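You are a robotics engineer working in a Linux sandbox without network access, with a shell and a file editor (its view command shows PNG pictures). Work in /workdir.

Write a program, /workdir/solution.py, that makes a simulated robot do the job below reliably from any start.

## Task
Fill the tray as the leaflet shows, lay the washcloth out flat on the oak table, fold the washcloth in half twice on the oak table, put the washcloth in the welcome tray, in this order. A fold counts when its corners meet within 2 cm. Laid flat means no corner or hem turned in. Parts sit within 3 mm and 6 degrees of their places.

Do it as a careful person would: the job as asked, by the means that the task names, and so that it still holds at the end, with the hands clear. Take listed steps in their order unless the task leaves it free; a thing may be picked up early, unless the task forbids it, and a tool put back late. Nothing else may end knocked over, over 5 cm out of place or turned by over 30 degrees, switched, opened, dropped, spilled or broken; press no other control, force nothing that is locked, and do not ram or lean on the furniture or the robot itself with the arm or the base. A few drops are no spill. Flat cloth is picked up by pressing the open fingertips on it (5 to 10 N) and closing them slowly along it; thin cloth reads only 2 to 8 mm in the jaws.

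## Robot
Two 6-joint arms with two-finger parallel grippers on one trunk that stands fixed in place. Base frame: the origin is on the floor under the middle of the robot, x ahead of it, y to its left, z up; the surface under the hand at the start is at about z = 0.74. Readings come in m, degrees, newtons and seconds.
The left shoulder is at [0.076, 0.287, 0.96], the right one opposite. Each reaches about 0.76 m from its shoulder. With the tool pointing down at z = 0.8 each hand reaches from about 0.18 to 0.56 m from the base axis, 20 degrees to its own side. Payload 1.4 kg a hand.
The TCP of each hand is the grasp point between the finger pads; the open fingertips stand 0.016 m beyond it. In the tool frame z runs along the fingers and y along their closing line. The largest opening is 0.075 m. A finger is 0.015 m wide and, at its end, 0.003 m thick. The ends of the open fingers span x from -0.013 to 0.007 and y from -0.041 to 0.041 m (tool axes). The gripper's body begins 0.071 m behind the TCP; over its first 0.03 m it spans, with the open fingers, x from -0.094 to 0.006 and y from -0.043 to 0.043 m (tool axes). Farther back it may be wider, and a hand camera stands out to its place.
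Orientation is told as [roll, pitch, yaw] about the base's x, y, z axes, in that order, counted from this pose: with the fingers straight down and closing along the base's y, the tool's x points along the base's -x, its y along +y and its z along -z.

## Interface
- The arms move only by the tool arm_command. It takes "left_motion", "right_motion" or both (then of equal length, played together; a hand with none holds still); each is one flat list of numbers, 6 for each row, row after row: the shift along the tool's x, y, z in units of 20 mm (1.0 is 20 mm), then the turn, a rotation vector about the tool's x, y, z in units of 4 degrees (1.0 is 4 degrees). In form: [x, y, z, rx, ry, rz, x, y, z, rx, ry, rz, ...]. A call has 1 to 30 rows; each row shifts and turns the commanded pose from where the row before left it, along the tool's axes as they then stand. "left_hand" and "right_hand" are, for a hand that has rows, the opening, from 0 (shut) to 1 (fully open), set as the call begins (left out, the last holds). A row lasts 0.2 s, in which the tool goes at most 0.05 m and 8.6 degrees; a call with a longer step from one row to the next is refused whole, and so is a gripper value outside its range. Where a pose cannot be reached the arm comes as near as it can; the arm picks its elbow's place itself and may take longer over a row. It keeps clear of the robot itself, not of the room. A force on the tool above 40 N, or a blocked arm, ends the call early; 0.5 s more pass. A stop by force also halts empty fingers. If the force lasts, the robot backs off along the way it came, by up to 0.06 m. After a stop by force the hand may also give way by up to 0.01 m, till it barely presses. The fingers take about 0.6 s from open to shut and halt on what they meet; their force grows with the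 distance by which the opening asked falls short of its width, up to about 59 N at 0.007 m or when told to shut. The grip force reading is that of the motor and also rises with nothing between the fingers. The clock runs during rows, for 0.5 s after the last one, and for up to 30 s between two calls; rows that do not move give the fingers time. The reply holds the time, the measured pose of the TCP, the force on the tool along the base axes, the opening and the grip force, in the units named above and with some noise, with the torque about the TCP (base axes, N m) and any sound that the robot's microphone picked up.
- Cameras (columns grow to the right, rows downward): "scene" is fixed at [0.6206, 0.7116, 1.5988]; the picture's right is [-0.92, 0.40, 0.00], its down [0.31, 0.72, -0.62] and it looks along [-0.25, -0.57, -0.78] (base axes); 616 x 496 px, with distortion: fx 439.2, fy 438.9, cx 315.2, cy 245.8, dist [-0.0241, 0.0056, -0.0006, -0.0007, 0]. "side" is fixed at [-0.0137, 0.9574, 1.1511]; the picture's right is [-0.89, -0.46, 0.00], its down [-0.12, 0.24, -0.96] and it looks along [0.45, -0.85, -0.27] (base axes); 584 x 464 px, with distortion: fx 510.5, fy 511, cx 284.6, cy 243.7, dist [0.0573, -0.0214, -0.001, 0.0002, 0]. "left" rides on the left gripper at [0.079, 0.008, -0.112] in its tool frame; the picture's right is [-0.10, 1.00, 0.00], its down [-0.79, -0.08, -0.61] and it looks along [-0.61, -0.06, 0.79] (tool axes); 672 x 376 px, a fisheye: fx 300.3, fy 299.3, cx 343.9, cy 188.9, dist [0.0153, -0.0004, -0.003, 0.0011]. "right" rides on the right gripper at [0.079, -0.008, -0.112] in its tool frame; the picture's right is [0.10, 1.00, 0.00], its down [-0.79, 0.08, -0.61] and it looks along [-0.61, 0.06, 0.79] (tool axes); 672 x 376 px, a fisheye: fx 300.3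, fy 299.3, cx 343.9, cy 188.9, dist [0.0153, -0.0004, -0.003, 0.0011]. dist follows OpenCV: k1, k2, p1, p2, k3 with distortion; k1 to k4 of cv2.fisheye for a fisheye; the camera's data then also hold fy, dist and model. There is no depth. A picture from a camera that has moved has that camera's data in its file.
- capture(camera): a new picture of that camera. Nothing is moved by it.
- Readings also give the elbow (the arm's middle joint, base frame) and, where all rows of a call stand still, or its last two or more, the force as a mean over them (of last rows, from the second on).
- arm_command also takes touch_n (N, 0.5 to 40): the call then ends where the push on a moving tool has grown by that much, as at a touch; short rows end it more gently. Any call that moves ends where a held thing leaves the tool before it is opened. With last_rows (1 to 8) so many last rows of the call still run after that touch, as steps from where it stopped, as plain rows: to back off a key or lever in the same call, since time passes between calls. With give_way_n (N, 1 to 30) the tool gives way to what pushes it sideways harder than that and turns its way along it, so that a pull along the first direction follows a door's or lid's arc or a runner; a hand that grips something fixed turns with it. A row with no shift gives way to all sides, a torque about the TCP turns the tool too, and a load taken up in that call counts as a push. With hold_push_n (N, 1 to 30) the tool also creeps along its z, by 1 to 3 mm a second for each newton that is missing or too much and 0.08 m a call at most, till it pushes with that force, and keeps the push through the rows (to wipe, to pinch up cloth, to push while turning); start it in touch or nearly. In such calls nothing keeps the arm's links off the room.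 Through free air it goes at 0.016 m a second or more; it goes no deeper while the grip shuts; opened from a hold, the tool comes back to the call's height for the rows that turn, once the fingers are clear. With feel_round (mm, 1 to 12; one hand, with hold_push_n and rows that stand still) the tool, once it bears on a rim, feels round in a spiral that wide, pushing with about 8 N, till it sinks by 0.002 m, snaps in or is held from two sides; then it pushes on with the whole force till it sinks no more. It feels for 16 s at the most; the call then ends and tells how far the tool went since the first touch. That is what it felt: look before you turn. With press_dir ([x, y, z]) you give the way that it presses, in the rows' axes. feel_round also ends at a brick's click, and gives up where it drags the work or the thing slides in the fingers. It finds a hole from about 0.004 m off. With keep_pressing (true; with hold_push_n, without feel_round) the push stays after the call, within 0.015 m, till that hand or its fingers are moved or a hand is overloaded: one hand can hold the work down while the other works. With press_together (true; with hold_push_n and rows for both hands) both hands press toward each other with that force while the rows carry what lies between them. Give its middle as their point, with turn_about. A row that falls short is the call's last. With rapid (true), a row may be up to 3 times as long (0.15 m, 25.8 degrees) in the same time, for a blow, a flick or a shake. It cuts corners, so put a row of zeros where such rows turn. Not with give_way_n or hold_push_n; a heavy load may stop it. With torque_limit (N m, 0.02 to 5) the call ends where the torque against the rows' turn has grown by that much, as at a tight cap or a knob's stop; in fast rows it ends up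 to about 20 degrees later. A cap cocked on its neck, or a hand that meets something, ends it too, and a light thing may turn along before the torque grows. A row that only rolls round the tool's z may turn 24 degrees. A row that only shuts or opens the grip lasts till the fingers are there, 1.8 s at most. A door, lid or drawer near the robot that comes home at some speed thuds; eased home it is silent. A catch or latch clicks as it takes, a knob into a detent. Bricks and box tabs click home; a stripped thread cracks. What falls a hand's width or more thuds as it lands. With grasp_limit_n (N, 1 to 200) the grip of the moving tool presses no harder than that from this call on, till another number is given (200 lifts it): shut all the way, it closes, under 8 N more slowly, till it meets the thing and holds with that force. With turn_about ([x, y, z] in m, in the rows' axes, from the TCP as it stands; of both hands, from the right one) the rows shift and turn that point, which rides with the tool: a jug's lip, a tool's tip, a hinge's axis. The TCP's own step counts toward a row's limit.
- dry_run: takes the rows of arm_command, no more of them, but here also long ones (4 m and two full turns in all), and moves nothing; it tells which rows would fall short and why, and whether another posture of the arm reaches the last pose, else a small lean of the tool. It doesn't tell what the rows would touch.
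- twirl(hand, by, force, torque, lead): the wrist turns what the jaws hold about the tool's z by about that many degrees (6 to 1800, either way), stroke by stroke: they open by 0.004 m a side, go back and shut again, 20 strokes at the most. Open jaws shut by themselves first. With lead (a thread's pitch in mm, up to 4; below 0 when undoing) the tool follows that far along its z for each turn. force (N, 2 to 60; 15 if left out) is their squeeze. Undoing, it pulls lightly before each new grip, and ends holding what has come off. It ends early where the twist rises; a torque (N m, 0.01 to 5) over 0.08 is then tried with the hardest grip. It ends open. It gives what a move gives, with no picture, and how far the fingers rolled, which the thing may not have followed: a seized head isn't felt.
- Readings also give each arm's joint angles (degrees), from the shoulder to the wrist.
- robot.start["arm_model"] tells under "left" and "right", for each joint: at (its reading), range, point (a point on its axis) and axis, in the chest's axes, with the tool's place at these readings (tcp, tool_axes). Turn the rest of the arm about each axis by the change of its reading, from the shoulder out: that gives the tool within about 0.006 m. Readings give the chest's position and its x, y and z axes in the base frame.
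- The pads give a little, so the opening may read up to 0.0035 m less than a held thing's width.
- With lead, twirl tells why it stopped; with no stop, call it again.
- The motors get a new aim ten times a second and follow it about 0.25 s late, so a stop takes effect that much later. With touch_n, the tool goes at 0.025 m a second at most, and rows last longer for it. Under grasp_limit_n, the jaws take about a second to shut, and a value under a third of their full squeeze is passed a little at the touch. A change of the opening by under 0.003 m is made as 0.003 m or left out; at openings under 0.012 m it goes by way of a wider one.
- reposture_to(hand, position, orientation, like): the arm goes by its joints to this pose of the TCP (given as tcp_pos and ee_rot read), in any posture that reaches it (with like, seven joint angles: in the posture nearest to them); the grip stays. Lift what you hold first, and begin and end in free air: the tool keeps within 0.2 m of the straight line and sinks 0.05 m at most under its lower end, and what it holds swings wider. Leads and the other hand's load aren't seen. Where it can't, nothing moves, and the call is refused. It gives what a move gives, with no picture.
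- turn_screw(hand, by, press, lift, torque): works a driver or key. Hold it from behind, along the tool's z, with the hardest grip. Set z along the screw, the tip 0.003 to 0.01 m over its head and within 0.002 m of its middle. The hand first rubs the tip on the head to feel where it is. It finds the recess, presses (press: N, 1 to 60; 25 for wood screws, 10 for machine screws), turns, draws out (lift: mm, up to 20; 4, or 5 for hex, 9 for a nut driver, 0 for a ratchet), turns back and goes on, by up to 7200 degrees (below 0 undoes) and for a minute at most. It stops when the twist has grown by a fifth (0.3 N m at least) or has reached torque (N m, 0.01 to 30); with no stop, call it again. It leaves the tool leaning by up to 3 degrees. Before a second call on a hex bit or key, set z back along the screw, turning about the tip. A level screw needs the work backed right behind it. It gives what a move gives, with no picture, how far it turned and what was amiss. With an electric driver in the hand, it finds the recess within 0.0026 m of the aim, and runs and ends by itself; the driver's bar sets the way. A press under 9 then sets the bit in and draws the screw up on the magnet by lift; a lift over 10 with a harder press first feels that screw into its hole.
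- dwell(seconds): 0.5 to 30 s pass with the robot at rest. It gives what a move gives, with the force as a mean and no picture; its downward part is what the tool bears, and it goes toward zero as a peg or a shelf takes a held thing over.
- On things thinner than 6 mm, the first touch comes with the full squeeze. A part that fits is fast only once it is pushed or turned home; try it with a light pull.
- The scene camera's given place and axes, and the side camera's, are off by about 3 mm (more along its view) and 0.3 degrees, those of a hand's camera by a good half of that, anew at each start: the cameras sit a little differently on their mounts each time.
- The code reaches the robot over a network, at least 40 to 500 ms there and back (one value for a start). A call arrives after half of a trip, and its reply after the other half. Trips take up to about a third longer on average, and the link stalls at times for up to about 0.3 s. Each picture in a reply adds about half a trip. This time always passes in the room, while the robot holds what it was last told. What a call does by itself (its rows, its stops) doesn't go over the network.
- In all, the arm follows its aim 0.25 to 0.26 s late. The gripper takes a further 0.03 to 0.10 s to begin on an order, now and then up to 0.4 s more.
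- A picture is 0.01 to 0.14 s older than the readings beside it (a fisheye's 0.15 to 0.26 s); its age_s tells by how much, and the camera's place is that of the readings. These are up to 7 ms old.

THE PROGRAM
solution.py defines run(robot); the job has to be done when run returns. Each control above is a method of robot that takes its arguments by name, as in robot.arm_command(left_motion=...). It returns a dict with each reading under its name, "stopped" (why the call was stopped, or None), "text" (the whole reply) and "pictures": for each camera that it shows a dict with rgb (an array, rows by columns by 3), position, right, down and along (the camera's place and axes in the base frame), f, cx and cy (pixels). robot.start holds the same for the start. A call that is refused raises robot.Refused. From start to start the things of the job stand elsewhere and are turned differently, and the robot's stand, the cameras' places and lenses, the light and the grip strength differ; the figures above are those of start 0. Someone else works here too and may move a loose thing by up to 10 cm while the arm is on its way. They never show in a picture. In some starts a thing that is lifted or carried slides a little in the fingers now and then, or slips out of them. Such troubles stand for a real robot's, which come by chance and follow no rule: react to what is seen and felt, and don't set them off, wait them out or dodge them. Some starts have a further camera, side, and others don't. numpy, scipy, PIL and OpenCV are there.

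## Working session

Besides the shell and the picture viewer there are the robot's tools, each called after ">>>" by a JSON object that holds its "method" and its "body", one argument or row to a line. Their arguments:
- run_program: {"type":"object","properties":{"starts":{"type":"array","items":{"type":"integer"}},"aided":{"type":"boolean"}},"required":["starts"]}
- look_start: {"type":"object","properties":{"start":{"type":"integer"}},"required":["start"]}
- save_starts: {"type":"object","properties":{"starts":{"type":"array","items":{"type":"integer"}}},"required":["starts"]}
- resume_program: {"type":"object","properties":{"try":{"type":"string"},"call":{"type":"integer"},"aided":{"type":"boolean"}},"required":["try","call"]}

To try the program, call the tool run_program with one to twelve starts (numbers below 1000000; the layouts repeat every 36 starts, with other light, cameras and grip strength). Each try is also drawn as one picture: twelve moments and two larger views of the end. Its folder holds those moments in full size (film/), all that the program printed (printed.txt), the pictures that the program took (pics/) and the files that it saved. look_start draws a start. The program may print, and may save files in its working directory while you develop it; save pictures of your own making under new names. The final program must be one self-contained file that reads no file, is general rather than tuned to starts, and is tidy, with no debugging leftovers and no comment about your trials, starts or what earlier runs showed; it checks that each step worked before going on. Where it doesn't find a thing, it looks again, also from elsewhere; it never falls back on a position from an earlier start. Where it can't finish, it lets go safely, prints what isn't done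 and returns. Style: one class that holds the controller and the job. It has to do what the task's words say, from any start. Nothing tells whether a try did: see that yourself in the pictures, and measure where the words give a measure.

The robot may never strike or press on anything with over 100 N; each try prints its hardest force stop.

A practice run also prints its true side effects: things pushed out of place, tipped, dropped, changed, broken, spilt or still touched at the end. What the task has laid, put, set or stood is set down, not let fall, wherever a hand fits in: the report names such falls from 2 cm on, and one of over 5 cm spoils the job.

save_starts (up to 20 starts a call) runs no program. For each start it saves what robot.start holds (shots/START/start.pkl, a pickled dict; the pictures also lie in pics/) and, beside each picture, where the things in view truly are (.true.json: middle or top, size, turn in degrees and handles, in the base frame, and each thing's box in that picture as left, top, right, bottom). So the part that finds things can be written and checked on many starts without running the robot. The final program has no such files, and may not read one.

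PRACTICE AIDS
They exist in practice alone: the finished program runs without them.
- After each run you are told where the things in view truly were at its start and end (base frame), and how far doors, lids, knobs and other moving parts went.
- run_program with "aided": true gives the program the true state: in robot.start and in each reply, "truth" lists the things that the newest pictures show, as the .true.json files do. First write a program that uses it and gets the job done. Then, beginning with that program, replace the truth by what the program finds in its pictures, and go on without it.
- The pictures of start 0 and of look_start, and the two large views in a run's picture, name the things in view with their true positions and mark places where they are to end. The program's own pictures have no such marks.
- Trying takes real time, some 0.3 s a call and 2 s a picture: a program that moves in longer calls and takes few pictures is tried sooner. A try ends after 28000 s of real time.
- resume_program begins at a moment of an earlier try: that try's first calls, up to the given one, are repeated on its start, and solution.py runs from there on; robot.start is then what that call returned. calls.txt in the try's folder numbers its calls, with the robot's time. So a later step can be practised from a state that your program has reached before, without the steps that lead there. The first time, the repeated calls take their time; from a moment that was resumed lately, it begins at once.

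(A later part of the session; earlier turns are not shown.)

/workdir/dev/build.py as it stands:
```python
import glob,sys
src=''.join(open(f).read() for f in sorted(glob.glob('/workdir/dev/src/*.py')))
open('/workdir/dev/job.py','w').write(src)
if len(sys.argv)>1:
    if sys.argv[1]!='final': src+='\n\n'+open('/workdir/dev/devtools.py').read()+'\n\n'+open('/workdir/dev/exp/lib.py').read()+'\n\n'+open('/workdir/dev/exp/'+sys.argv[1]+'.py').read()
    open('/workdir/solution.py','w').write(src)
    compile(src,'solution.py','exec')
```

```bash
cd /workdir/dev; cat src/d_plan.py src/e_reach.py src/f_find.py | head -c 29500
```

```text
    # ------------------------------------------------------------------ keeping clear

    def body(self, hand, q, width):
        """Centres and radii of balls that cover the hand and the arm at these joint readings."""
        place, axes = self.true_pose(hand, q)
        shoulder, elbow, end, wrist = self.chain(hand, q)[2]
        finger = FINGER + [0, width / 2, 0]
        local = np.concatenate([finger, finger * [1, -1, 1], BALLS[:, :3]])
        points = place[..., None, :] + local @ np.swapaxes(axes, -1, -2)
        links = np.stack([elbow + share * (end - elbow) for share in (0, 0.25, 0.5, 0.75, 1)], -2)
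        return np.concatenate([points, links], -2), np.r_[np.zeros(2 * len(finger)), BALLS[:, 3], np.full(5, 0.045)]

    def ground(self, points):
        """Distance from points to the table and the tray."""
        height = points[..., 2] - TABLE
        if self.tray is None:
            return height
        local = self.tray_local(points)
        solid = np.maximum((abs(local[..., :2]) - TRAY_HALF).max(-1), height - TRAY_TOP)
        bay = np.maximum((abs(local[..., :2] - (BAY[0], 0)) - BAY[1:]).max(-1), BAY_FLOOR - height)
        return np.minimum(height, np.maximum(solid, -bay))

    def gap(self, points, skip=()):
        """Distance from points to the things that are known to stand on the table."""
        gaps = np.ones(points.shape[:-1])
        for name, thing in self.things.items():
            for x, y, radius, top in thing["posts"] * (name not in skip):
                gaps = np.minimum(gaps, np.maximum(np.hypot(points[..., 0] - x, points[..., 1] - y) - radius, points[..., 2] - top))
        return gaps

    def trunk(self, hand, q, points, other):
        """Distance from the points of an arm's body to the robot's plate and pole and to both upper arms, the other in this posture."""
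        x, y, z = np.moveaxis(points, -1, 0)
        beyond = np.stack([x, abs(y), z], -1) - PLATE
        gaps = np.minimum(size(np.clip(beyond, 0, None)) + np.minimum(beyond.max(-1), 0), np.hypot(x, y) - 0.01)
        own = self.upper_arm(hand, q, points)
        own[..., -5:] = 1
        return np.minimum(np.minimum(gaps, own), self.upper_arm(OTHER[hand], other, points) - 0.035)

    def upper_arm(self, hand, q, points):
        """Distance from points to an arm's base and upper arm."""
        shoulder, elbow = (joint[..., None, :] for joint in self.chain(hand, q)[2][:2])
        along = np.clip(((points - shoulder) * unit(elbow - shoulder)).sum(-1, keepdims=True), 0, self.arm[hand]["upper"])
        base = self.arm[hand]["base"]
        return np.minimum(size(points - shoulder - along * unit(elbow - shoulder)) - 0.035,
                          np.maximum(size(points[..., :2] - base[:2]) - 0.06, points[..., 2] - base[2] - 0.02))

    def room(self, hand, q, width=None, skip=(), low=False):
        """Free distance round an arm at these joint readings; below zero where it touches or cannot go.

        Unless low, it has to keep above everything that may stand on the table.
        """
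        points, radii = self.body(hand, q, self.width(hand) if width is None else width)
        if low:
            ground = self.ground(points)
            gaps = np.where((radii == 0) & (ground > 0), 1, ground)
        else:
            gaps = points[..., 2] - TABLE - CLUTTER
        gaps = np.minimum(gaps, self.gap(points, skip))
        gaps = np.minimum(gaps, self.backdrop + 0.25 * (points[..., 2] - TABLE) - points[..., 0])
        other = OTHER[hand]
        posture = self.rest(other) if "arm" in skip else self.joints(other)
        room = (np.minimum(gaps, self.trunk(hand, q, points, posture) - GUARD) - radii).min(-1)
        if "arm" not in skip:
            room = np.minimum(room, self.apart((points, radii), self.body(other, posture, self.width(other))) - 0.05)
        for shunned in self.shunned[hand]:
            room = np.where(abs(q - shunned)[..., :5].max(-1) < 0.1, -1, room)
        return np.minimum(room, (self.slack(hand, q) - 1.5) / 100)

    @staticmethod
    def apart(one, other):
        """Least distance between two bodies."""
        coarse = np.r_[1, 9, 16, 24, 30, 32, 36, 38:49]
        spans = size(one[0][..., coarse, None, :] - other[0][..., None, coarse, :])
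        return (spans - one[1][coarse, None] - other[1][coarse]).min((-1, -2))

    def route(self, hand, goal, step=0.04, below=0.0, skip=()):
        """A free joint track to a posture, arching over what is in the way; None if there is none."""
        start = self.solve(hand, *self.aim[hand])
        share = np.linspace(0, 1, 41)[:, None]
        arch = np.sin(np.pi * share) ** 0.7
        for rise, fold, swing in itertools.product((0, 0.12, 0.25, 0.4, 0.6), (0, -0.3, 0.3), (0, -0.4)):
            track = start + share * (goal - start) + arch * [swing, -rise, fold, 0, 0, 0]
            room = self.room(hand, track, skip=skip)
            place, axes = self.true_pose(hand, track)
            if below:
                room = np.minimum(room, place[:, 2] - below - TABLE - CLUTTER + 0.01)
            if room[-1] > -0.005 and room.min() >= min(0.02, room[0] - 0.002, room[-1] - 0.002):
                rows = np.r_[0, np.cumsum(self.strides(place, axes, step, min(7.5, 250 * step)) + 1e-6)]
                return self.resample(np.linspace(0, rows[-1], int(rows[-1]) + 2)[1:], rows, track)
        return None

    def travel(self, hand, goal, grip=None, **options):
        """Take an arm to a posture through free air; the other one makes way unless it is at work."""
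        track = self.route(hand, goal, **options)
        if track is None and OTHER[hand] not in self.busy:
            self.park(OTHER[hand])
            track = self.route(hand, goal, **options)
        if track is None:
            raise RuntimeError(f"no free way for the {hand} arm")
        if self.play({hand: track}, None if grip is None else {hand: grip}):
            raise RuntimeError(f"the {hand} arm was stopped on its way")

    def rest(self, hand):
        """The posture in which an arm is out of the way."""
        side = self.arm[hand]["side"]
        return self.solve(hand, np.array([0.25, -0.5 * side, 1.02]), facing(-45 * side, -10))

    def park(self, hand):
        """Take an arm out of the way; the other one goes first if it bars the way and is free."""
        if np.allclose(self.joints(hand), self.rest(hand), atol=0.1):
            return
        for arm in [hand] + [OTHER[hand], hand] * (OTHER[hand] not in self.busy):
            track = self.route(arm, self.rest(arm))
            if track is not None and not self.play({arm: track}) and arm == hand:
                return
        raise RuntimeError(f"the {hand} arm cannot get out of the way")

    # ------------------------------------------------------------------ choosing where to look from

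    def vantage(self, hand, points, distance, slant, unlike, differ, count=2500):
        """A posture whose camera shows the points from about this far and this many degrees off the vertical.

        unlike holds earlier views to differ from, by a chord of directions. Returns its cost, the posture and the share of the points shown.
        """
        points = np.asarray(points, float).reshape(-1, 3)
        middle, dice = points.mean(0), self.dice
        offset, facing_axes = self.mount[hand]
        lens = dict(self.robot.start["pictures"][hand], place=np.zeros(3), axes=np.eye(3))
        free = cv2.erode(np.pad(self.free_pixels(hand, JAW).astype(np.uint8), 1), np.ones((25, 25), np.uint8))[1:-1, 1:-1]
        pixels = dice.permutation(np.argwhere(free[::4, ::4]))[:count, ::-1] * 4.0
        out = heading(middle - self.arm[hand]["base"])
        tilt = facing(out, dice.uniform(-60, 25, count), dice.uniform(-35, 35, count))
        axes = tilt @ turn(dice.uniform(-2, 2, count)[:, None] * UP)
        sight = ((axes @ facing_axes) @ self.rays(lens, pixels)[..., None])[..., 0]
        far = dice.uniform(0.85, 1.5, count)
        q = self.joints_for(hand, middle - sight * (distance * far)[:, None] - axes @ offset, axes)
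        cost = abs(np.degrees(np.arccos(-sight[:, 2])) - slant) / 40 + abs(np.log(far)) * 1.5
        cost += abs(q - self.joints(hand)).max(1) * 0.1
        for view in unlike:
            cost += np.clip(1 - size(sight - unit(middle - view["place"])) / differ, 0, 1) * differ / 0.6
            if view["camera"] == hand:
                cost += 0.5 * np.clip(1 - abs(q[:, 5] - view["q"][5]), 0, 1)
        usable = self.slack(hand, q) > 4
        if not usable.any():
            return np.inf, None, 0.0
        q, cost = q[usable], cost[usable]
        place, axes = self.camera_pose(hand, *self.true_pose(hand, q))
        shown = self.sample(free, self.project(dict(lens, place=place[:, None], axes=axes), points)).mean(1)
        cost += 4 * (1 - shown)
        order = np.argsort(cost)[:300]
        line = middle + unit(place[order] - middle)[:, None] * np.arange(0.04, 0.2, 0.015)[:, None]
        blocked = self.gap(line)
        if OTHER[hand] in self.busy:
            balls, radii = self.body(OTHER[hand], self.joints(OTHER[hand]), self.width(OTHER[hand]))
            blocked = np.minimum(blocked, (size(line[..., None, :] - balls) - radii).min(-1))
        cost[order] += 1.5 * ramp(blocked.min(1), 0.015, 0)
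        order = order[self.room(hand, q[order], JAW, skip=["arm"] * (OTHER[hand] not in self.busy)) > 0.02]
        order = order[np.argsort(cost[order])]
        return (cost[order[0]], q[order[0]], shown[order[0]]) if len(order) else (np.inf, None, 0.0)

    def observe(self, hands, points, distance, slant=0.0, unlike=(), differ=0.6):
        """Take the better placed of these hands to where its camera shows the points, and look; None if neither can."""
        for _ in range(3):
            options = {hand: self.vantage(hand, points, distance, slant, unlike, differ) for hand in hands if hand not in self.busy}
            hand = min(options, key=lambda hand: options[hand][0] + 0.2 * (hand != self.last_moved))
            _, q, shown = options[hand]
            if shown < 0.3:
                break
            if OTHER[hand] not in self.busy:
                self.park(OTHER[hand])
            try:
                self.travel(hand, q, JAW)
                return self.look(hand)
            except RuntimeError:
                self.shunned[hand].append(q)
        return None

    @staticmethod
    def patch(middle, half, z=TABLE):
        """Points that span a level square or rectangle."""
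        return spot(middle, z) + np.array(list(itertools.product((-1, 0, 1), (-1, 0, 1), [0]))) * spot(np.ones(2) * half, 0)

    def find_tray(self):
        """Rough pose of the tray, from the first pictures or else from a look round."""
        views = [self.view_of(name, picture) for name, picture in self.robot.start["pictures"].items() if name != "side"]
        views.sort(key=lambda view: view["camera"] != "scene")
        for view in views:
            self.tray = self.spot_tray(view)
            if self.tray is not None:
                return
        for hand, y in (("right", -0.25), ("left", 0.1), ("right", -0.45)):
            view = self.observe([hand], self.patch((0.45, y), 0.2), 0.45, 15)
            self.tray = view and self.spot_tray(view)
            if self.tray is not None:
                return
        raise RuntimeError("the tray is not to be seen")

    def get_bearings(self):
        """Look at the tray from many postures of each arm, to learn where it is and how the arms err."""
        self.find_tray()
        self.backdrop = self.tray[0] + 0.34
        views = []
        for hand in ("right", "left"):
            fitted = []
            for attempt in range(12):
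                outline = self.tray_points([[x, y, TRAY_TOP] for x in (-0.14, 0, 0.14) for y in (-0.1, 0, 0.1)])
                view = self.observe([hand], outline, (0.3, 0.22)[attempt % 2], (20, 35, 10)[attempt % 3], fitted)
                if view is None:
                    continue
                if not self.sightings:
                    rough = self.spot_tray(view)
                    self.tray = self.tray if rough is None else rough
                if self.learn_from(view, 3 if fitted else 7) is not None:
                    self.calibrate()
                    fitted.append(view)
                if len(fitted) == 6:
                    break
            else:
                raise RuntimeError(f"the {hand} camera cannot make out the tray")
            views += fitted
        return [self.view_of(view["camera"], view) for view in views]

    def eased(self, hand, place, axes, width=0.02, skip=("arm",)):
        """The least tilt of these tool axes with which a hand is comfortable at a place."""
        tilts = np.array([lean * toward(way) for lean in range(0, 76, 5) for way in range(0, 360, 30)])
        options = turn(np.radians(tilts)) @ axes
        q = self.joints_for(hand, np.asarray(place, float), options)
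        room = self.room(hand, q, width, skip, low=True)
        cost = size(tilts) + 4 * np.clip(10 - self.slack(hand, q), 0, None) + 15 * ramp(room, 0.015, 0.005) + 1000 * (room < 0.005)
        return options[cost.argmin()]

    def bearing(self, hand, q, force):
        """Joint aims with which the tool, held up at these readings, pushes with this force."""
        tips = [place + TIP * axes[..., 2] for place, axes, *_ in (self.chain(hand, q), self.chain(hand, q + 1e-4 * np.eye(6)))]
        return q + (tips[1] - tips[0]) @ force / 1e-4 / STIFFNESS

    # ------------------------------------------------------------------ finding the parts

    def likeness(self, view, name):
        """Per pixel, from 0 to 1: how much it has the colour of a thing."""
        if view.get("sought") != name:
            red, blue, bright = np.moveaxis(self.tints(view), -1, 0)
            off_wood = red + blue
            if name == "yellow flask":
                like = ramp(-off_wood, 0.12, 0.3) * ramp(red, 0.05, 0.15)
            elif name == "pink flask":
                like = ramp(off_wood, 0.18, 0.38) * ramp(red - blue, 0, 0.15) * ramp(blue, -0.25, -0.1)
            elif name == "blue flask":
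                like = ramp(blue - red, 0.25, 0.45) * ramp(off_wood, 0.35, 0.25) * ramp(bright, -0.1, -0.4)
            elif name == "soap":
                like = ramp(-off_wood, 0.07, 0.18) * ramp(red, 0.08, 0)
            elif name == "flower":
                like = ramp(-off_wood, 0.15, 0.35) * ramp(red, -0.05, -0.2)
            elif name == "cloth":
                like = ramp(off_wood, 0.3, 0.5) * ramp(blue - red, 0.05, 0.2) * ramp(blue, 0.25, 0.4)
            elif name == "vase":
                around = cv2.morphologyEx(bright, cv2.MORPH_CLOSE, np.ones((91, 91), np.uint8))
                like = ramp(around - bright, 0.35, 0.7) * ramp(red, 0.25, 0.15) * ramp(abs(off_wood), 0.3, 0.2) * ramp(blue - red, 0.55, 0.4)
            else:
                like = ramp(abs(off_wood), 0.25, 0.15) * ramp(abs(red), 0.3, 0.2)
            view.update(sought=name, likeness=np.float32(like))
        return view["likeness"]

    def pinholes(self, view):
        """Per pixel, from 0 to 1: how much it is a small dark hole in a lighter face."""
        bright = np.ascontiguousarray(self.tints(view)[..., 2])
        lines = [np.ones((1, 15)), np.ones((15, 1)), np.eye(11), np.eye(11)[::-1]]
        around = np.min([cv2.morphologyEx(bright, cv2.MORPH_CLOSE, np.uint8(line)) for line in lines], 0)
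        return cv2.dilate(np.float32(ramp(around - bright, 0.15, 0.6)), np.ones((5, 5), np.uint8))

    def mark(self, view, name, place, axes, reach):
        """A part's mark: its point, the shift in pixels at which a picture shows it, and how it stands out (-inf if out of sight)."""
        height, radius, tint = PARTS[name]["mark"]
        point = place + height * axes[:, 2]
        sight = unit(view["place"] - point)
        if sight @ axes[:, 2] < 0.15 or not self.in_sight(view, point[None])[0]:
            return point, np.zeros(2), -np.inf
        circle = radius * toward(np.arange(12) * 30.0)[:, :2] @ np.linalg.svd([sight if name == "flower" else axes[:, 2]])[2][1:]
        marks = np.linspace(-reach, reach, 2 * int(min(2 * reach, 16)) + 1)
        shifts = np.stack(np.meshgrid(marks, marks), -1).reshape(-1, 1, 2)
        inner, outer = (self.sample(self.tints(view), self.project(view, point + ring) + shifts)
                        for ring in (np.concatenate([0.2 * circle[::3], 0.6 * circle]), 1.5 * circle))
        depth = np.partition(outer[..., tint], 2, axis=1)[:, 2] - inner[..., tint].mean(1)
        if name == "flower":
            depth *= 2 * ramp(np.median(inner[..., 2], 1) - outer[..., 2].max(1), -0.7, -0.45)
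        weight = np.clip(depth - 0.6 * depth.max(), 1e-9, None) * (size(shifts[:, 0] - shifts[depth.argmax()]) < 5)
        return point, weight @ shifts[:, 0] / weight.sum(), depth.max()

    def outline(self, view, name, place, axes):
        """Where a part's tinted surface ends in a picture: points, outward normals and lengths; and its facets."""
        part = PARTS[name]
        points = place + part["mesh"] @ axes.T
        pixels = self.project(view, points)
        after, beside = np.roll(points, -1, 1), np.roll(pixels, -1, 1)
        one, two = beside[1:] - pixels[:-1], pixels[1:] - beside[:-1]
        area = (one[..., 1] * two[..., 0] - one[..., 0] * two[..., 1]) / 2
        shown = np.int8((area > 0) & part["tinted"][:, None])
        rings, sides = np.diff(np.pad(shown, ((1, 1), (0, 0))), axis=0), np.roll(shown, 1, 1) - shown
        middles = np.concatenate([((points + after) / 2)[rings != 0], ((points[:-1] + points[1:]) / 2)[sides != 0]])
        along = np.concatenate([((beside - pixels) * rings[..., None])[rings != 0],
                                ((pixels[1:] - pixels[:-1]) * sides[..., None])[sides != 0]])
        facets = ((points[:-1] + after[1:]) / 2)[shown > 0]
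        lengths, areas = size(along), area[shown > 0]
        if part["crown"] is not None and (view["place"] - place) @ axes[:, 2] > part["crown"][0, 2]:
            cover = np.zeros(view["free"].shape, np.float32)
            cv2.fillConvexPoly(cover, cv2.convexHull(np.int32(self.project(view, place + part["crown"] @ axes.T))), 1)
            lengths = lengths * (1 - self.sample(cover, self.project(view, middles)))
            areas = areas * (1 - self.sample(cover, self.project(view, facets)))
        return middles, unit(along[:, ::-1] * [-1, 1]), lengths * self.in_sight(view, middles), facets, areas * self.in_sight(view, facets)

    def in_sight(self, view, points):
        """Which points are in a picture's free pixels and neither behind the tray nor inside the seated vase."""
        rays = view["place"] - points
        rise = (TABLE + TRAY_TOP - points[:, 2:]) / np.maximum(rays[:, 2:], 1e-3)
        local = self.tray_local(points + rise * rays)
        over_tray = (abs(local[:, :2]) < TRAY_HALF).all(1) & ~(abs(local[:, :2] - (BAY[0], 0)) < BAY[1:]).all(1)
        hidden = over_tray & (rise[:, 0] > 0)
        if "vase" in self.seated:
            within = points - self.seat("vase")[0]
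            hidden |= (size(within[:, :2]) < 0.012) & (within[:, 2] < VASE_HEIGHT - 0.0005)
        return self.clear(view, self.project(view, points)) & ~hidden

    def steps(self, view, name, pixels, normals, reach):
        """How far along the normals a part's edge lies from these pixels, and how clear it is."""
        if "smooth" not in view:
            view["smooth"] = cv2.GaussianBlur(view["rgb"].astype(np.float32), (0, 0), 0.7)
        offsets = np.linspace(-reach, reach, 25)
        half = max(0.75, reach / 6)
        inner, outer = (pixels + (offsets + shift)[:, None, None] * normals for shift in (-half, half))
        colours = [self.sample(view["smooth"], side) for side in (inner, outer)]
        response = size(colours[0] - colours[1]) / (size(colours[0] + colours[1]).mean(0) / 2 + 20)
        mix = PARTS[name]["mix"]
        if mix is not None:
            fall = (self.sample(self.tints(view), inner) - self.sample(self.tints(view), outer)) @ np.float32(mix)
            response = np.sqrt(response * np.clip(fall, 0, None))
            if reach > 3:
                response *= 0.2 + 0.8 * self.sample(self.likeness(view, name), inner - 1.5 * normals)
        return self.peaks(response, offsets)

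    def evidence(self, view, name, place, axes, reach):
        """Points of a part's outline and mark, directions in the picture, how far off they show, their sizes and clearness."""
        points, normals, lengths = self.outline(view, name, place, axes)[:3]
        miss = strength = np.zeros(len(points))
        if lengths.sum() > 10:
            miss, strength = self.steps(view, name, self.project(view, points), normals, reach)
        rows = [(points, normals, miss, np.minimum(lengths, 8), ramp(strength, 0.02, 0.08))]
        if PARTS[name]["mark"]:
            point, shift, depth = self.mark(view, name, place, axes, reach)
            if np.isfinite(depth):
                rows.append(([point] * 2, np.eye(2), shift, np.full(2, 6 / size(point - view["place"])), np.full(2, ramp(depth, 0.2, MARKED))))
        return [np.concatenate(column) for column in zip(*rows)]

    def fit_part(self, views, name, place, axes, leeway, reaches=(10, 6, 4, 2.5, 2)):
        """The pose near a guess at which a part's outline matches the pictures, and how well it does (0 to 1).

        leeway holds, as columns, the shifts and turns by which the guess may be off.
        """
        pivot = PARTS[name]["balls"][:, :3].mean(0)
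        middle, first, moved = place + axes @ pivot, axes, np.zeros(leeway.shape[1])
        if not views:
            return place, axes, 0.0
        for reach in reaches:
            rows = []
            for view in views:
                points, normals, miss, lengths, clear = self.evidence(view, name, place, axes, reach)
                shifts = leeway[:3].T[:, None] + np.cross(leeway[3:].T[:, None], points - place - axes @ pivot)
                effect = ((self.project(view, points + 0.01 * shifts) - self.project(view, points)) * normals).sum(-1).T / 0.01
                rows.append((effect, miss, lengths, lengths * clear))
            effect, miss, lengths, weight = (np.concatenate(column) for column in zip(*rows))
            trust = weight
            for _ in range(4):
                change = np.linalg.solve(effect.T @ (effect * trust[:, None] / 8) + np.eye(len(moved)), effect.T @ (trust * miss / 8) - moved)
                rest = miss - effect @ change
                trust = weight / (1 + (3 * rest / reach) ** 2)
            moved += change
            axes = turn(leeway[3:] @ moved) @ first
            place = middle + leeway[:3] @ moved - axes @ pivot
        alike, whole = self.coverage(views, name, place, axes) + (18, 30)
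        return place, axes, float(weight @ ramp(abs(rest), 1.6, 0.8) / max(lengths.sum(), 40) * ramp(alike / whole, 0.1, 0.6))

    def coverage(self, views, name, place, axes):
        """How many of the pixels that a part would cover have its colour, and how many it would cover."""
        counts = np.zeros(2)
        for view in views:
            facets, areas = self.outline(view, name, place, axes)[3:]
            if len(facets):
                counts += areas @ self.sample(self.likeness(view, name), self.project(view, facets)), areas.sum()
        return counts

    @staticmethod
    def resting(name, axes, shift=0.01, settle=0.0):
        """The leeway of a part that rests on a level face; settle lets it sink, rise and lean."""
        spins = PARTS[name]["square"] or abs(axes[2, 2]) < 0.9
        return np.diag([shift, shift, 0.0007 + settle, 0.005 + 15 * settle, 0.005 + 15 * settle, 0.3 * spins + 1e-6])

    def floor(self, xy):
        """Height of the table, the tray's top or the bay's floor at a spot."""
        local = self.tray_local(spot(xy, TABLE))
        if (abs(local[:2] - (BAY[0], 0)) < BAY[1:]).all():
            return TABLE + BAY_FLOOR
        return TABLE + TRAY_TOP * (abs(local[:2]) < TRAY_HALF).all()

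    @staticmethod
    def attitudes(name, fallen):
        """The axes with which a part may rest."""
        upright = [turn(np.radians(yaw) * UP) for yaw in (range(0, 90 if name == "block" else 180, 22) if PARTS[name]["square"] else [0])]
        if name == "soap":
            return upright + [axes @ turn([np.pi / 2, 0, 0]) for axes in upright * fallen]
        lean = turn([0, np.radians(75 if name == "flower" else 90), 0])
        lies = name == "flower" or fallen and name != "block"
        upright += [turn([np.pi, 0, 0])] * (fallen and name == "flower")
        return upright + [turn(np.radians(yaw) * UP) @ lean for yaw in range(0, 360 * lies, 15 if name == "flower" else 30)]

    def candidates(self, views, name, count=3):
        """Spots on the table at which the pictures agree in showing the colour of a part."""
        cell = 0.005
        heights = {"vase": (0.022, 0.036), "flower": (0.012,), "soap": (0.016,), "block": (0.028,)}.get(name, (0.012, 0.053))
        grid = self.level_grid((0.15, -0.6), (0.82, 0.42), TABLE, cell)
        votes, seen = np.zeros((2, len(heights)) + grid.shape[:2])
        for view, (k, height) in itertools.product(views, enumerate(heights)):
            pixels = self.project(view, grid + height * UP)
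            like = self.pinholes(view) if name == "block" else self.likeness(view, name)
            weight = self.clear(view, pixels) * np.minimum(1, 0.35 / size(grid - view["place"])) ** 2
            found = self.sample(cv2.GaussianBlur(like, (0, 0), 1.5), pixels)
            if name != "block":
                found = ndimage.gaussian_filter(found, 0.8) - ndimage.uniform_filter(found, 17)
            votes[k] += weight * found
            seen[k] += weight
        score = (votes / (seen + 0.15)).mean(0)
        if name == "block":
            score *= (abs(self.tray_local(grid)[..., :2]) > TRAY_HALF).any(-1)
        score *= grid[..., 0] < self.backdrop
        for other in self.things.keys() & {"soap"} - {name}:
            score *= size((grid - self.middle(other))[..., :2]) > 0.03
        spots = []
        for _ in range(count):
            best = grid.reshape(-1, 3)[score.argmax()]
            if score.max() > 0.04:
                spots.append(best)
            score[size(grid - best) < 0.04] = 0
        return spots

    def open_end(self, views, place, axes):
        """The vase's pose, turned over if the pictures show its bore at the other end, and whether they show the bore."""
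        poses = [(place, axes), (place + VASE_HEIGHT * axes[:, 2], axes * [1, -1, -1])]
        depths = [max(self.mark(view, "vase", *pose, 6)[2] for view in views) for pose in poses]
        if max(depths) > MARKED:
            return *poses[np.argmax(depths)], True
        return *poses[int(np.isfinite(depths[0]))], False

    def head_end(self, views, place, axes):
        """The flower's pose, turned end for end if it then accounts for more of the green in the pictures."""
        middle, swing = place + 0.0335 * axes[:, 2], turn(np.pi * (UP if abs(axes[2, 2]) < 0.9 else axes[:, 0]))
        other, leeway = swing @ axes, self.resting("flower", axes)
        poses = [(place, axes)] + [self.fit_part(views, "flower", middle + swing @ (place - middle) + shift * spot(other[:, 2], 0), other, leeway)[:2]
                                   for shift in (-0.015, 0, 0.015)]
        gains = np.array([self.coverage(views, "flower", *pose) @ (2, -1) for pose in poses])
        return poses[gains.argmax() if gains.max() > gains[0] + 20 else 0]

    def find(self, views, name, fallen=False, clues=()):
        """The best pose of a part in these pictures, at a clue or elsewhere, with its match; None if nothing is like it."""
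        part, found = PARTS[name], []
        pivot = part["balls"][:, :3].mean(0)
        for guess in self.candidates(views, name, 6 if name in ("vase", "block") else 3) + [spot(clue, TABLE) for clue in clues]:
            showing = [view for view in views if self.in_sight(view, guess + np.array([[0, 0, 0.03]]))[0]]
            showing = sorted(showing, key=lambda view: size(view["place"] - guess))[:4]
            trials = []
            for axes in self.attitudes(name, fallen) * bool(showing):
                mesh = part["mesh"] @ axes.T
                tinted = mesh[:-1][part["tinted"]].mean((0, 1))
                place = spot(guess - tinted, self.floor(guess) - mesh[..., 2].min())
                trials.append(self.fit_part(showing[:2], name, place, axes, self.resting(name, axes), (14, 8, 4)))
            for place, axes, _ in sorted(trials, key=lambda trial: -trial[2])[:3] * 4:
                spin = turn(self.dice.normal(0, 0.25) * UP)
                place, axes = place + axes @ pivot - spin @ axes @ pivot + spot(self.dice.normal(0, 0.008, 2), 0), spin @ axes
                trials.append(self.fit_part(showing[:2], name, place, axes, self.resting(name, axes), (14, 8, 4)))
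            for place, axes, _ in sorted(trials, key=lambda trial: -trial[2])[:3]:
                place, axes, _ = self.fit_part(showing, name, place, axes, self.resting(name, axes), (6, 4, 2.5, 2))
                if name == "flower":
                    place, axes = self.head_end(showing, place, axes)
                matches = [self.fit_part([view], name, place, axes, self.resting(name, axes) / 5, (4, 2.5, 2))[2] for view in showing]
                match = np.mean(sorted(matches)[-3:])
                
```

```bash
cd /workdir/dev; cat fs1.py; echo ------; cat fs2.py; echo -----; cat common.py; ls ../runs | tail -30
```

```text
import sys
from common import *
import job as jb
rows={'left':[],'right':[]}
f=lambda v:'%3.0f %3.0f'%tuple(v[:2]); g=lambda v:'%3.0f %3.0f %2.0f'%tuple(v)
print('       pinch tip-corner | held corner-tip w | found-true | over tip-bottom z roll | over corner-tip | final corner-tip | bottom moved | miss')
for d in sorted(sum([glob.glob(f'/workdir/runs/{a}_*') for a in sys.argv[1].split(',')],[])):
    if not os.path.exists(d+'/log.pkl'): continue
    R=Run(os.path.basename(d)); H=R.H; L=R.log
    reps=[e for e in L if 'report' in e and e['report']!='short']
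    def tip(n,h):
        e=[e for e in L if e['n']<n and 'pose' in e][-1]; p,Rr=e['pose'][h]; return p+.016*Rr[:,2],Rr,e['reply'][h+'_gripper_width']
    for k,e in enumerate(reps):
        if e['tag']=='fold1' and e['report']=='pinched' and k+2<len(reps) and reps[k+1]['report']=='over':
            F=reps[k-1]['corners']; a=np.arctan2(*(F-F.mean(0))[:,[1,0]].T); o=np.argsort((a-np.pi/2)%(2*np.pi))
            F=F[o]; ah=jb.unit(jb.spot(F[2]+F[3]-F[0]-F[1],0)); M=np.array([ah,np.cross(jb.UP,ah),jb.UP])*1000
            P,O,E=(reps[k+i]['corners'][o] for i in range(3))
            founds=[x['found'] for x in L if e['n']<x['n']<reps[k+1]['n'] and 'found' in x]
            for h,n,fa,fo in (('left',0,3,founds[0]),('right',1,2,founds[1])):
                t0=tip(e['n']-1,h)[0]; t1,_,w=tip(e['n'],h); t2,R2,w2=tip(reps[k+1]['n'],h)
                r=[M@(t0-F[n]),M@(P[n]-t1),M@(fo-O[fa]) if fo is not None else np.full(3,np.nan),M@(t2-O[fa]),M@(O[n]-t2),M@(E[n]-t2),M@(E[fa]-O[fa]),M@(E[n]-E[fa])]
                rows[h].append((R.name.split('start')[1],r,w*1000,np.degrees(np.arcsin(-R2[0,2]))))
for h in rows:
    for n,r,w,ro in rows[h]: print(h[0],f'{n:>3}',g(r[0]),'|',g(r[1]),'%.1f'%w,'|',f(r[2]),'|',g(r[3]),'%3.0f'%ro,'|',g(r[4]),'|',f(r[5]),'|',f(r[6]),'|',g(r[7]))
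    A=np.array([r for _,r,_,_ in rows[h]])
    for nm,fn in (('mean',np.nanmean),('sd',np.nanstd)): print(nm,' | '.join(f(x) for x in fn(A,0)))
------
import sys
from common import *
import job as jb
rows=[]
f=lambda v:'%3.0f %3.0f'%tuple(v[:2]); g=lambda v:'%3.0f %3.0f %2.0f'%tuple(v)
print('   NR-FR | tip-FR(flat) | held FR-tip  NR-tip w | found-FL | over tip-FL roll pitch | final FR-tip NR-tip | FL moved | FR-FL NR-FL NL-FL')
for d in sorted(sum([glob.glob(f'/workdir/runs/{a}_*') for a in sys.argv[1].split(',')],[])):
    if not os.path.exists(d+'/log.pkl'): continue
    R=Run(os.path.basename(d)); H=R.H; L=R.log
    reps=[e for e in L if 'report' in e and e['report']!='short']
    def tip(n,h='left'):
        e=[e for e in L if e['n']<n and 'pose' in e][-1]; p,Rr=e['pose'][h]; return p+.016*Rr[:,2],Rr,e['reply'][h+'_gripper_width']
    for k,e in enumerate(reps):
        if e['tag']=='fold2' and e['report']=='pinched' and k+2<len(reps) and reps[k+1]['report']=='over':
            F=reps[k-1]['corners']; o=np.argsort(F[:,1]); o=np.r_[o[:2][np.argsort(F[o[:2],2])],o[2:][np.argsort(F[o[2:],2])]]
            F=F[o]; le=jb.unit(jb.spot(F[2]-F[0],0)); M=np.array([np.cross(le,jb.UP),le,jb.UP])*1000
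            P,O,E=(reps[k+i]['corners'][o] for i in range(3))
            fo=[x['found'] for x in L if e['n']<x['n']<reps[k+1]['n'] and 'found' in x][0]
            t0=tip(e['n']-1)[0]; t1,_,w=tip(e['n']); t2,R2,w2=tip(reps[k+1]['n'])
            r=[M@x for x in (F[1]-F[0],t0-F[0],P[0]-t1,P[1]-t1,fo-O[2] if fo is not None else np.full(3,np.nan),t2-O[2],E[0]-t2,E[1]-t2,E[2]-O[2],E[0]-E[2],E[1]-E[2],E[3]-E[2])]
            rows.append(r)
            print(f"{R.name.split('start')[1]:>3}",f(r[0]),'|',g(r[1]),'|',g(r[2]),g(r[3]),'%.1f'%(w*1000),'|',f(r[4]),'|',g(r[5]),'%3.0f %3.0f'%tuple(np.degrees(np.arcsin(R2[1::-1,2]))),'|',f(r[6]),f(r[7]),'|',f(r[8]),'|',f(r[9]),',',f(r[10]),',',f(r[11]))
A=np.array(rows)
for nm,fn in (('mean',np.nanmean),('sd',np.nanstd)): print(nm,' | '.join(f(x) for x in fn(A,0)))
-----
import pickle, json, numpy as np, cv2, glob, os
def start(i): return pickle.load(open(f'/workdir/shots/{i}/start.pkl','rb'))
def truth(i):
    d={}
    for f in sorted(glob.glob(f'/workdir/shots/{i}/pics/*.true.json')):
        for t in json.load(open(f))['things']:
            k=t['name']+(' top' if 'top' in t else '')
            d.setdefault(k,t)
    return d
def save(name,rgb): cv2.imwrite('/workdir/v/'+name,cv2.cvtColor(np.ascontiguousarray(rgb).astype(np.uint8),cv2.COLOR_RGB2BGR))
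def grid(ims,cols):
    h=max(i.shape[0] for i in ims); w=max(i.shape[1] for i in ims)
    rows=(len(ims)+cols-1)//cols
    g=np.zeros((rows*h,cols*w,3),np.uint8)
    for k,i in enumerate(ims):
        if i.ndim==2: i=np.dstack([i]*3)
        g[k//cols*h:k//cols*h+i.shape[0],k%cols*w:k%cols*w+i.shape[1]]=i
    return g
def label(im,s,p=(4,16)):
    im=np.ascontiguousarray(im).copy()
    cv2.putText(im,str(s),p,cv2.FONT_HERSHEY_SIMPLEX,0.55,(0,0,0),3);cv2.putText(im,str(s),p,cv2.FONT_HERSHEY_SIMPLEX,0.55,(255,255,0),1);return im
def pic(run,name):
    b=f'/workdir/runs/{run}/pics/{name}'
    d=json.load(open(b+'.json'))
    for k in ('position','right','down','along','dist'): d[k]=np.array(d[k],float)
    d['rgb']=cv2.cvtColor(cv2.imread(b+'.png'),cv2.COLOR_BGR2RGB)
    return d
def picnames(run,cam=''):
    return sorted(os.path.basename(f)[:-4] for f in glob.glob(f'/workdir/runs/{run}/pics/*{cam}.png'))
class Fake:
    def __init__(s,st): s.start=st
def job(i):
    import job as jb
    return jb.Housekeeper(Fake(start(i)))
np.set_printoptions(linewidth=200,suppress=True,precision=3)
class Run:
    """A finished run, replayed offline."""
    def __init__(s,name):
        import job as jb
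        if not os.path.isdir(f'/workdir/runs/{name}'): name=os.path.basename(sorted(glob.glob(f'/workdir/runs/{name}*'))[-1])
        s.name=name; d=pickle.load(open(f'/workdir/runs/{name}/log.pkl','rb')); s.log=d['log']; s.state=d['state']
        s.H=jb.Housekeeper(Fake(d['start'])); s.H.__dict__.update({k:v for k,v in d['state'].items() if k in ('flaw','tray','things','sightings','arm','mount','backdrop')})
        caps=[e for e in s.log if e['kind']=='capture']
        names=sorted(picnames(name),key=lambda n:int(n.split('_')[0]))
        for e,n in zip(caps[::-1],names[::-1]): e['file']=n
        s.looks=[e for e in caps if 'camera' in e]
        T=[t for t in d['start'].get('truth') or [] if t['name']=='welcome tray' and 'top' in t]
        s.true_tray=np.array(T[0]['top'][:2])+[.047,0] if T else None
    def own(s,p,tray=None):
        if s.true_tray is None: s.true_tray=np.array(truth(int(s.name.split('start')[1].split('_')[0])%36)['welcome tray top']['top'][:2])+[.047,0]
        return s.H.tray_points(np.array(p,float)-[*s.true_tray,.74],tray)
    def view(s,e,final=False):
        if isinstance(e,int): e=[x for x in s.looks if x['n']<=e][-1]
        p=pic(s.name,e['file']); assert e['file'].endswith(e['camera']); p.setdefault('model','pinhole')
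        if e['width'] is not None: p['width']=e['width']
        s.H.flaw=s.state['flaw'] if final else e['flaw']
        if 'mind' in e: s.H.__dict__.update(__import__('copy').deepcopy(e['mind']))
        v=s.H.view_of(e['camera'],p); v['n']=e['n']; v['tag']=e['tag']; v['truth']=e['truth']; return v
    def views(s,f=lambda e:True,final=False): return [s.view(e,final) for e in s.looks if f(e)]
def mark(H,v,pts,col=(255,255,0),im=None,r=3,k=1):
    im=v['rgb'].copy() if im is None else im
    for p in H.project(v,np.array(pts,float).reshape(-1,3)): cv2.circle(im,(int((p[0]+.5)*k),int((p[1]+.5)*k)),r,col,1)
    return im
def ortho(H,v,c,half,cell,z=0.742):
    g=H.level_grid((c[0]-half,c[1]-half),(c[0]+half-1e-9,c[1]+half-1e-9),z,cell)[::-1,::-1]
    px=H.project(v,g); im=H.sample(v['rgb'],px)*np.where(H.sample(v['free'],px)>.99,1,.3)[...,None]
    return np.ascontiguousarray(im.clip(0,255).astype(np.uint8))
def opix(p,c,half,cell): return (int((c[1]+half-p[1])/cell),int((c[0]+half-p[0])/cell))
045_start3
045_start35
045_start5
046_start10
046_start20
046_start21
046_start27
046_start28
046_start5
047_start20
047_start27
048_start20
048_start21
048_start27
048_start28
048_start35
048_start5
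049_start0
049_start1
049_start11
049_start12
049_start13
049_start14
049_start15
049_start16
049_start2
049_start7
049_start8
049_start9
050_start8
```

```bash
cd /workdir/dev; python3 build.py; python3 fs1.py 049; python3 fs2.py 049; grep -n "" ../runs/049_start0/notes.txt | tail -60 | cut -c1-220
```

```text
       pinch tip-corner | held corner-tip w | found-true | over tip-bottom z roll | over corner-tip | final corner-tip | bottom moved | miss
l   0  -7 -31 -1 |  17  30 -0 3.6 | -23   5 | -53 -10 20  16 |  17  13 -5 |  59  11 |   0   0 |   6   1 16
l   1  10 -26 -8 |   4  24  1 4.8 |  -8  -8 | -41 -12  3  14 |   5  20  0 |  38  17 |   1  -1 |  -4   6 15
l  11  23 -24 -3 | -25  11 -9 2.4 |  -4   0 | -23 -17 16  15 | -29   5  2 |  46  18 |   0   0 |  23   1  0
l  12   3 -24 -2 |   9  20  1 3.4 | -12   1 | -40 -10 13  17 |   8  13 -3 |  37  11 |  -1  -0 |  -2   1 10
l  13  22 -16 -3 |  -9  16  1 4.9 |   6   2 | -29  -8  8  16 |  -9  13 -4 |  25  11 |   1  -0 |  -5   2 19
l  14  13 -16 -1 |   2  15 -2 3.6 |  -3   5 | -36  -5 13  14 |   1  15 -2 |  34  14 |  -0   1 |  -2   8 13
l  15  14 -19 -1 |  -4  17  2 4.9 |  -1  -0 | -33 -11 14  16 |  -4  21 -1 |  33  17 |   1  -1 |  -1   7 13
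l  16   6 -26 -2 |   4  25 -4 4.4 | -12  -5 | -47 -14 11  17 |   2  22 -3 |  43  23 |  -1  -1 |  -3  10  9
l   2  16 -14 -5 | -13  11  6 4.7 |   7   4 | -30 -14 11  16 | -13  16  3 |  28  20 |   2  -0 |  -4   7 13
l   7  22 -23 -2 | -10  21 -1 5.1 |   6  -1 | -23 -16 14  17 | -12  17 -3 |  22  19 |  -1  -0 |  -0   3 17
l   9 -18 -49 -1 |  18  41 -7 4.3 | -35   0 | -70 -19 19  16 |  20  18 -10 |  70  30 |   0   0 |  -0  11  7
mean   9 -24 |  -1  21 |  -7   0 | -39 -12 |  -1  16 |  40  17 |   0  -0 |   1   5
sd  12   9 |  12   9 |  12   4 |  13   4 |  14   5 |  14   6 |   1   1 |   8   4
r   0   6  10 -3 |   4  -9  1 4.4 | -10   4 | -46  30 10  -5 |   5 -22  1 |  38 -25 |  -4  -1 |  -4   5  8
r   1  16  13 -3 |  -8 -14 -0 5.6 |   3  -3 | -29  14 15  13 |  -7 -15 -1 |  34 -15 |   0   0 |   5  -1 12
r  11  16  20 -2 |  -1 -19 -2 4.9 |   4   2 | -32  30  8   5 |  -1 -20 -2 |  45 -22 |   1  -1 |  12   9  8
r  12  17  16 -3 |  -1 -14  1 4.8 |   4  -2 | -35  23 11   1 |   0 -17 -4 |  33 -16 |  -1  -1 |  -1   8 14
r  13  24  20  2 |  -7 -17 -0 4.9 |   2   1 | -29  26 15  -0 |  -8 -18  3 |  28 -20 |   1   1 |  -2   5 10
r  14  15  17 -6 |  -1 -18  1 3.6 |   1   3 | -34  25 13 -14 |  -2 -17  1 |  47 -14 |   0   0 |  13  11  6
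r  15  17  17 -2 |   1 -15 -1 4.3 |   2  -2 | -31  23 18   9 |  -0 -13 -6 |  37 -13 |   0   0 |   6  10 17
r  16   3  15 -2 |  11 -14 -1 4.1 |  -8  -1 | -39  24 16   0 |  12 -14 -1 |  47  -7 |  -1   0 |   8  17 20
r   2  20  29  0 |  -1 -29 -1 4.9 |  -2   5 | -36  36 15   6 |  -1 -24  4 |  41 -27 |   0   0 |   5   8  9
r   7  15  21 -0 |  -1 -22 -2 4.5 |   3   1 | -30  26 17  13 |  -3 -19 -5 |  35 -17 |   0   0 |   5   8 18
r   9  -2  -5 -1 |  19   2 -1 2.9 | -10  -3 | -42  28 13   0 |  17 -16  2 |  58 -11 |   0   0 |  16  17 13
mean  13  16 |   1 -15 |  -1   0 | -35  26 |   1 -18 |  40 -17 |  -0  -0 |   6   9
sd   7   8 |   7   7 |   5   3 |   5   5 |   7   3 |   8   6 |   1   1 |   6   5
   NR-FR | tip-FR(flat) | held FR-tip  NR-tip w | found-FL | over tip-FL roll pitch | final FR-tip NR-tip | FL moved | FR-FL NR-FL NL-FL
  0  -4   5 | -61  30  1 |  51 -24 -13  50 -20  9 8.4 | -18   5 | -60 -19 25 -43   9 |  80  35  73  50 |   0   0 |  20  16 ,  13  31 ,  10   1
  1   5  -1 | -39  19  1 |  33  -3  5  36  -2 21 7.4 |  11  -6 | -30 -37  8 -38  27 |  47  26  50  42 |   4   3 |  13 -13 ,  16   3 ,  -0  -2
 11  12   9 | -19  28 -3 |  13 -14 -6  35  -2 17 5.0 |  17  -2 | -17 -25 23 -39  26 |  18  22  28  32 |   0   0 |   1  -3 ,  11   7 ,  23   2
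 12  -1   8 | -49  24  1 |  37 -22 -8  45  -4 20 6.2 | -18  -1 | -59 -27 20 -45   2 |  60  23  56  32 |   0   0 |   0  -4 ,  -3   5 ,  -2   3
 13  -2   5 | -45  28 -4 |  27 -29 -1  35 -22 17 8.4 |   5   5 | -36 -21 16 -41  18 |  46  19  45  32 |   0   1 |  10  -3 ,   9  10 ,   3   4
 14  13  11 | -37  28  1 |  20 -22 -3  40 -16  3 6.3 |   0  10 | -40 -15 20 -44   5 |  38  22  45  35 |  -0   1 |  -2   6 ,   6  19 ,   2   8
 15   6  10 | -28  24  4 |  16 -19 -2  31 -14 14 7.5 |  -5   1 | -42 -29 22 -34  31 |  39  26  42  34 |   0   1 |  -3  -4 ,  -1   4 ,   0   4
 16   9  17 | -45  26  1 |  27 -19 -1  43 -20  2 6.1 | -16   4 | -54 -23 19 -36  29 |  41  29  50  36 |   0   0 | -13   5 ,  -4  13 ,  -3   9
  2   5   8 | -37  33 -1 |  27 -22  9  37 -14 23 7.7 |  -3   7 | -45 -23 14 -32  35 |  32  23  34  33 |   0   0 | -13  -0 , -11   9 ,  -1   6
  7   5   8 | -24  27  1 |  22 -10 -4  25 -16 12 7.4 |   3   1 | -32 -30 20 -37  31 |  21  24  25  38 |   0   0 | -11  -6 ,  -7   8 ,   3   3
  9  16  17 | -49  34  2 |  28 -32 -12  58 -23 -3 6.7 | -34  10 | -74 -20 26 -39  23 |  69  24  81  34 |   0   0 |  -6   4 ,   7  14 ,   1  11
mean   6   9 | -39  27 |  27 -20 |  40 -14 |  -5   3 | -45 -25 |  44  25 |  48  36 |   0   1 |  -0  -0 |   3  11 |   3   4
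sd   6   5 |  12   4 |  10   8 |   9   7 |  14   5 |  16   6 |  18   4 |  16   5 |   1   1 |  10   7 |   8   8 |   7   4
183:[494 t=896] pinched [0.0, 4.4]
184:[494 t=896] TROUBLE the fingers have not caught the washcloth
185:[509 t=926] fold1 [295.9981 296.0017] 0 open 1 area 0.9514 [[559, 265, 6], [534, -32, 3], [247, -15, 3], [262, 278, 3]]
186:[517 t=944] seen 0.01383 open 1 area 0.9581 [[559, 265, 6], [534, -32, 3], [247, -15, 3], [262, 278, 3]]
187:[517 t=944] hems 0.9/7.6 0.9/4.3 0.9/1.2 1.5/3.9 8.9/6.6 9.1/2.0
188:[517 t=944] spread -1 [235. 263. -41. -45.] [235. -22.  57.  60.]
189:[521 t=953] tip again True [3.1018 1.4332 2.    ]
190:[521 t=953] tip again True [ 1.211  -3.4775  2.    ]
191:[525 t=962] pinched [0.0, 4.4]
192:[525 t=962] TROUBLE the fingers have not caught the washcloth
193:[540 t=989] seen 0.01894 open 0.96 area 0.9509 [[558, 260, 6], [524, -37, 3], [239, -8, 3], [260, 271, 3]]
194:[549 t=1011] smooth True
195:[558 t=1033] seen 0.01127 open 1 area 0.9734 [[552, 257, 6], [525, -38, 3], [233, -20, 3], [255, 270, 3]]
196:[566 t=1053] pinched [0.0, 5.2]
197:[566 t=1053] TROUBLE the fingers have not caught the washcloth
198:[582 t=1092] fold1 [292.3509 297.1804] 0 open 1 area 0.9484 [[542, 257, 6], [516, -40, 3], [233, -25, 4], [245, 267, 3]]
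199:[590 t=1111] seen 0.01889 open 1 area 0.9664 [[542, 257, 6], [516, -40, 3], [233, -25, 4], [245, 267, 3]]
200:[590 t=1111] hems 0.7/3.9 1.2/4.1 1.3/1.7 1.3/2.8 9.3/5.1 9.4/2.1
201:[590 t=1111] spread -1 [220. 251. -27. -30.] [226. -38.  45.  45.]
202:[594 t=1121] tip again True [ 0.5854 -0.572   2.    ]
203:[594 t=1121] tip again True [-3.2558  2.1098  2.    ]
204:[598 t=1133] pinched [4.0, 4.0]
205:[601 t=1140] taut 0.2447
206:[613 t=1166] seen 0.02844 open 0.93 area 0.9042 [[542, 268, 6], [540, -30, 3], [257, -19, 12], [256, 258, 3]]
207:[622 t=1185] smooth True
208:[631 t=1212] seen 0.01605 open 0.98 area 0.9513 [[543, 265, 6], [541, -33, 3], [245, -28, 5], [254, 263, 3]]
209:[640 t=1234] smooth True
210:[649 t=1254] seen 0.005531 open 1 area 0.9876 [[558, 258, 6], [553, -40, 3], [256, -33, 5], [259, 265, 3]]
211:[657 t=1275] pinched [0.0, 4.0]
212:[657 t=1275] TROUBLE the fingers have not caught the washcloth
213:[671 t=1305] fold1 [295.9973 296.8059] 0 open 1 area 0.9659 [[554, 256, 6], [543, -42, 3], [253, -33, 3], [256, 259, 3]]
214:[676 t=1314] seen 0.01438 open 1 area 0.9739 [[554, 256, 6], [543, -42, 3], [253, -33, 3], [256, 259, 3]]
215:[676 t=1314] hems 1.2/4.3 1.3/4.5 1.6/0.8 1.7/3.7 9.7/1.5 9.8/2.5
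216:[676 t=1314] spread -1 [230. 244. -38. -45.] [246. -42.  46.  45.]
217:[680 t=1322] tip again True [3.4125 1.5667 2.    ]
218:[680 t=1322] tip again True [-3.3158  0.2708  2.    ]
219:[684 t=1335] pinched [0.0, 4.4]
220:[684 t=1335] TROUBLE the fingers have not caught the washcloth
221:[699 t=1365] seen 0.02774 open 0.94 area 0.9116 [[548, 250, 6], [521, -46, 3], [247, -33, 21], [251, 247, 3]]
222:[708 t=1382] smooth True
223:[715 t=1400] seen 0.01395 open 0.99 area 0.9624 [[542, 248, 6], [524, -47, 3], [238, -41, 5], [246, 248, 3]]
224:[723 t=1421] pinched [3.6, 4.4]
225:[724 t=1421] pinched open 0.92 area  [[526, 250, 6], [518, -48, 3], [247, -41, 9], [254, 252, 21]]
226:[729 t=1429] bottom layer left (np.float64(-0.0004999999999999801), np.float64(-0.001499999999999974))
227:[730 t=1429] bottom layer right (np.float64(-0.0004999999999999801), np.float64(-0.003499999999999976))
228:[731 t=1429] short open 0.5 area  [[526, 250, 6], [517, -48, 3], [467, -42, 24], [478, 253, 31]]
229:[733 t=1432] over open 0.5 area  [[526, 250, 6], [520, -46, 3], [479, -38, 14], [490, 254, 21]]
230:[741 t=1452] fold1 [149.3817 304.8162] 1 open 0.5 area 0.4847 [[526, 250, 5], [516, -47, 3], [512, -42, 11], [532, 251, 21]]
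231:[747 t=1468] pinched [8.4]
232:[748 t=1468] pinched open 0.49 area  [[530, 236, 5], [506, -41, 5], [506, -37, 27], [536, 235, 21]]
233:[757 t=1487] over open 0.24 area  [[530, 236, 4], [534, 186, 36], [531, 201, 47], [538, 236, 15]]
234:[764 t=1501] fold2 [157.2382 164.0361] 2 open 0.3 area 0.2761 [[530, 236, 3], [550, 251, 15], [544, 266, 3], [540, 236, 8]]
235:[771 t=1514] before [155.5279 161.3577] 0.3505 -4.57 open 0.3 area 0.2673 [[528, 237, 3], [548, 252, 15], [542, 267, 3], [538, 237, 8]]
236:[778 t=1534] pinched [12.8]
237:[779 t=1534] pinched left -5 0.09032 0.3271 open 0.24 area  [[520, 227, 3], [537, 244, 15], [530, 258, 3], [530, 228, 8]]
238:[781 t=1542] in [ 0. -1. -1.] open 0.23 area  [[387, -102, 9], [404, -84, 25], [396, -71, 25], [397, -102, 14]]
239:[791 t=1563] stowed [160.6938 162.8401] -0.0002193 2.479 open 0.29 area 0.2771 [[391, -96, 9], [409, -80, 23], [400, -69, 26], [401, -97, 14]]
240:[794 t=1567]   track block True [ 1. -2.  0.] err [ 0.7 -1.6 -0. ]
241:[794 t=1567] block [ 1.0376 -1.9514  0.    ] -0.4758
242:[802 t=1582] inspect flower 0.8956 [ 0.0847  0.2765 -0.0654] 0.4146
```

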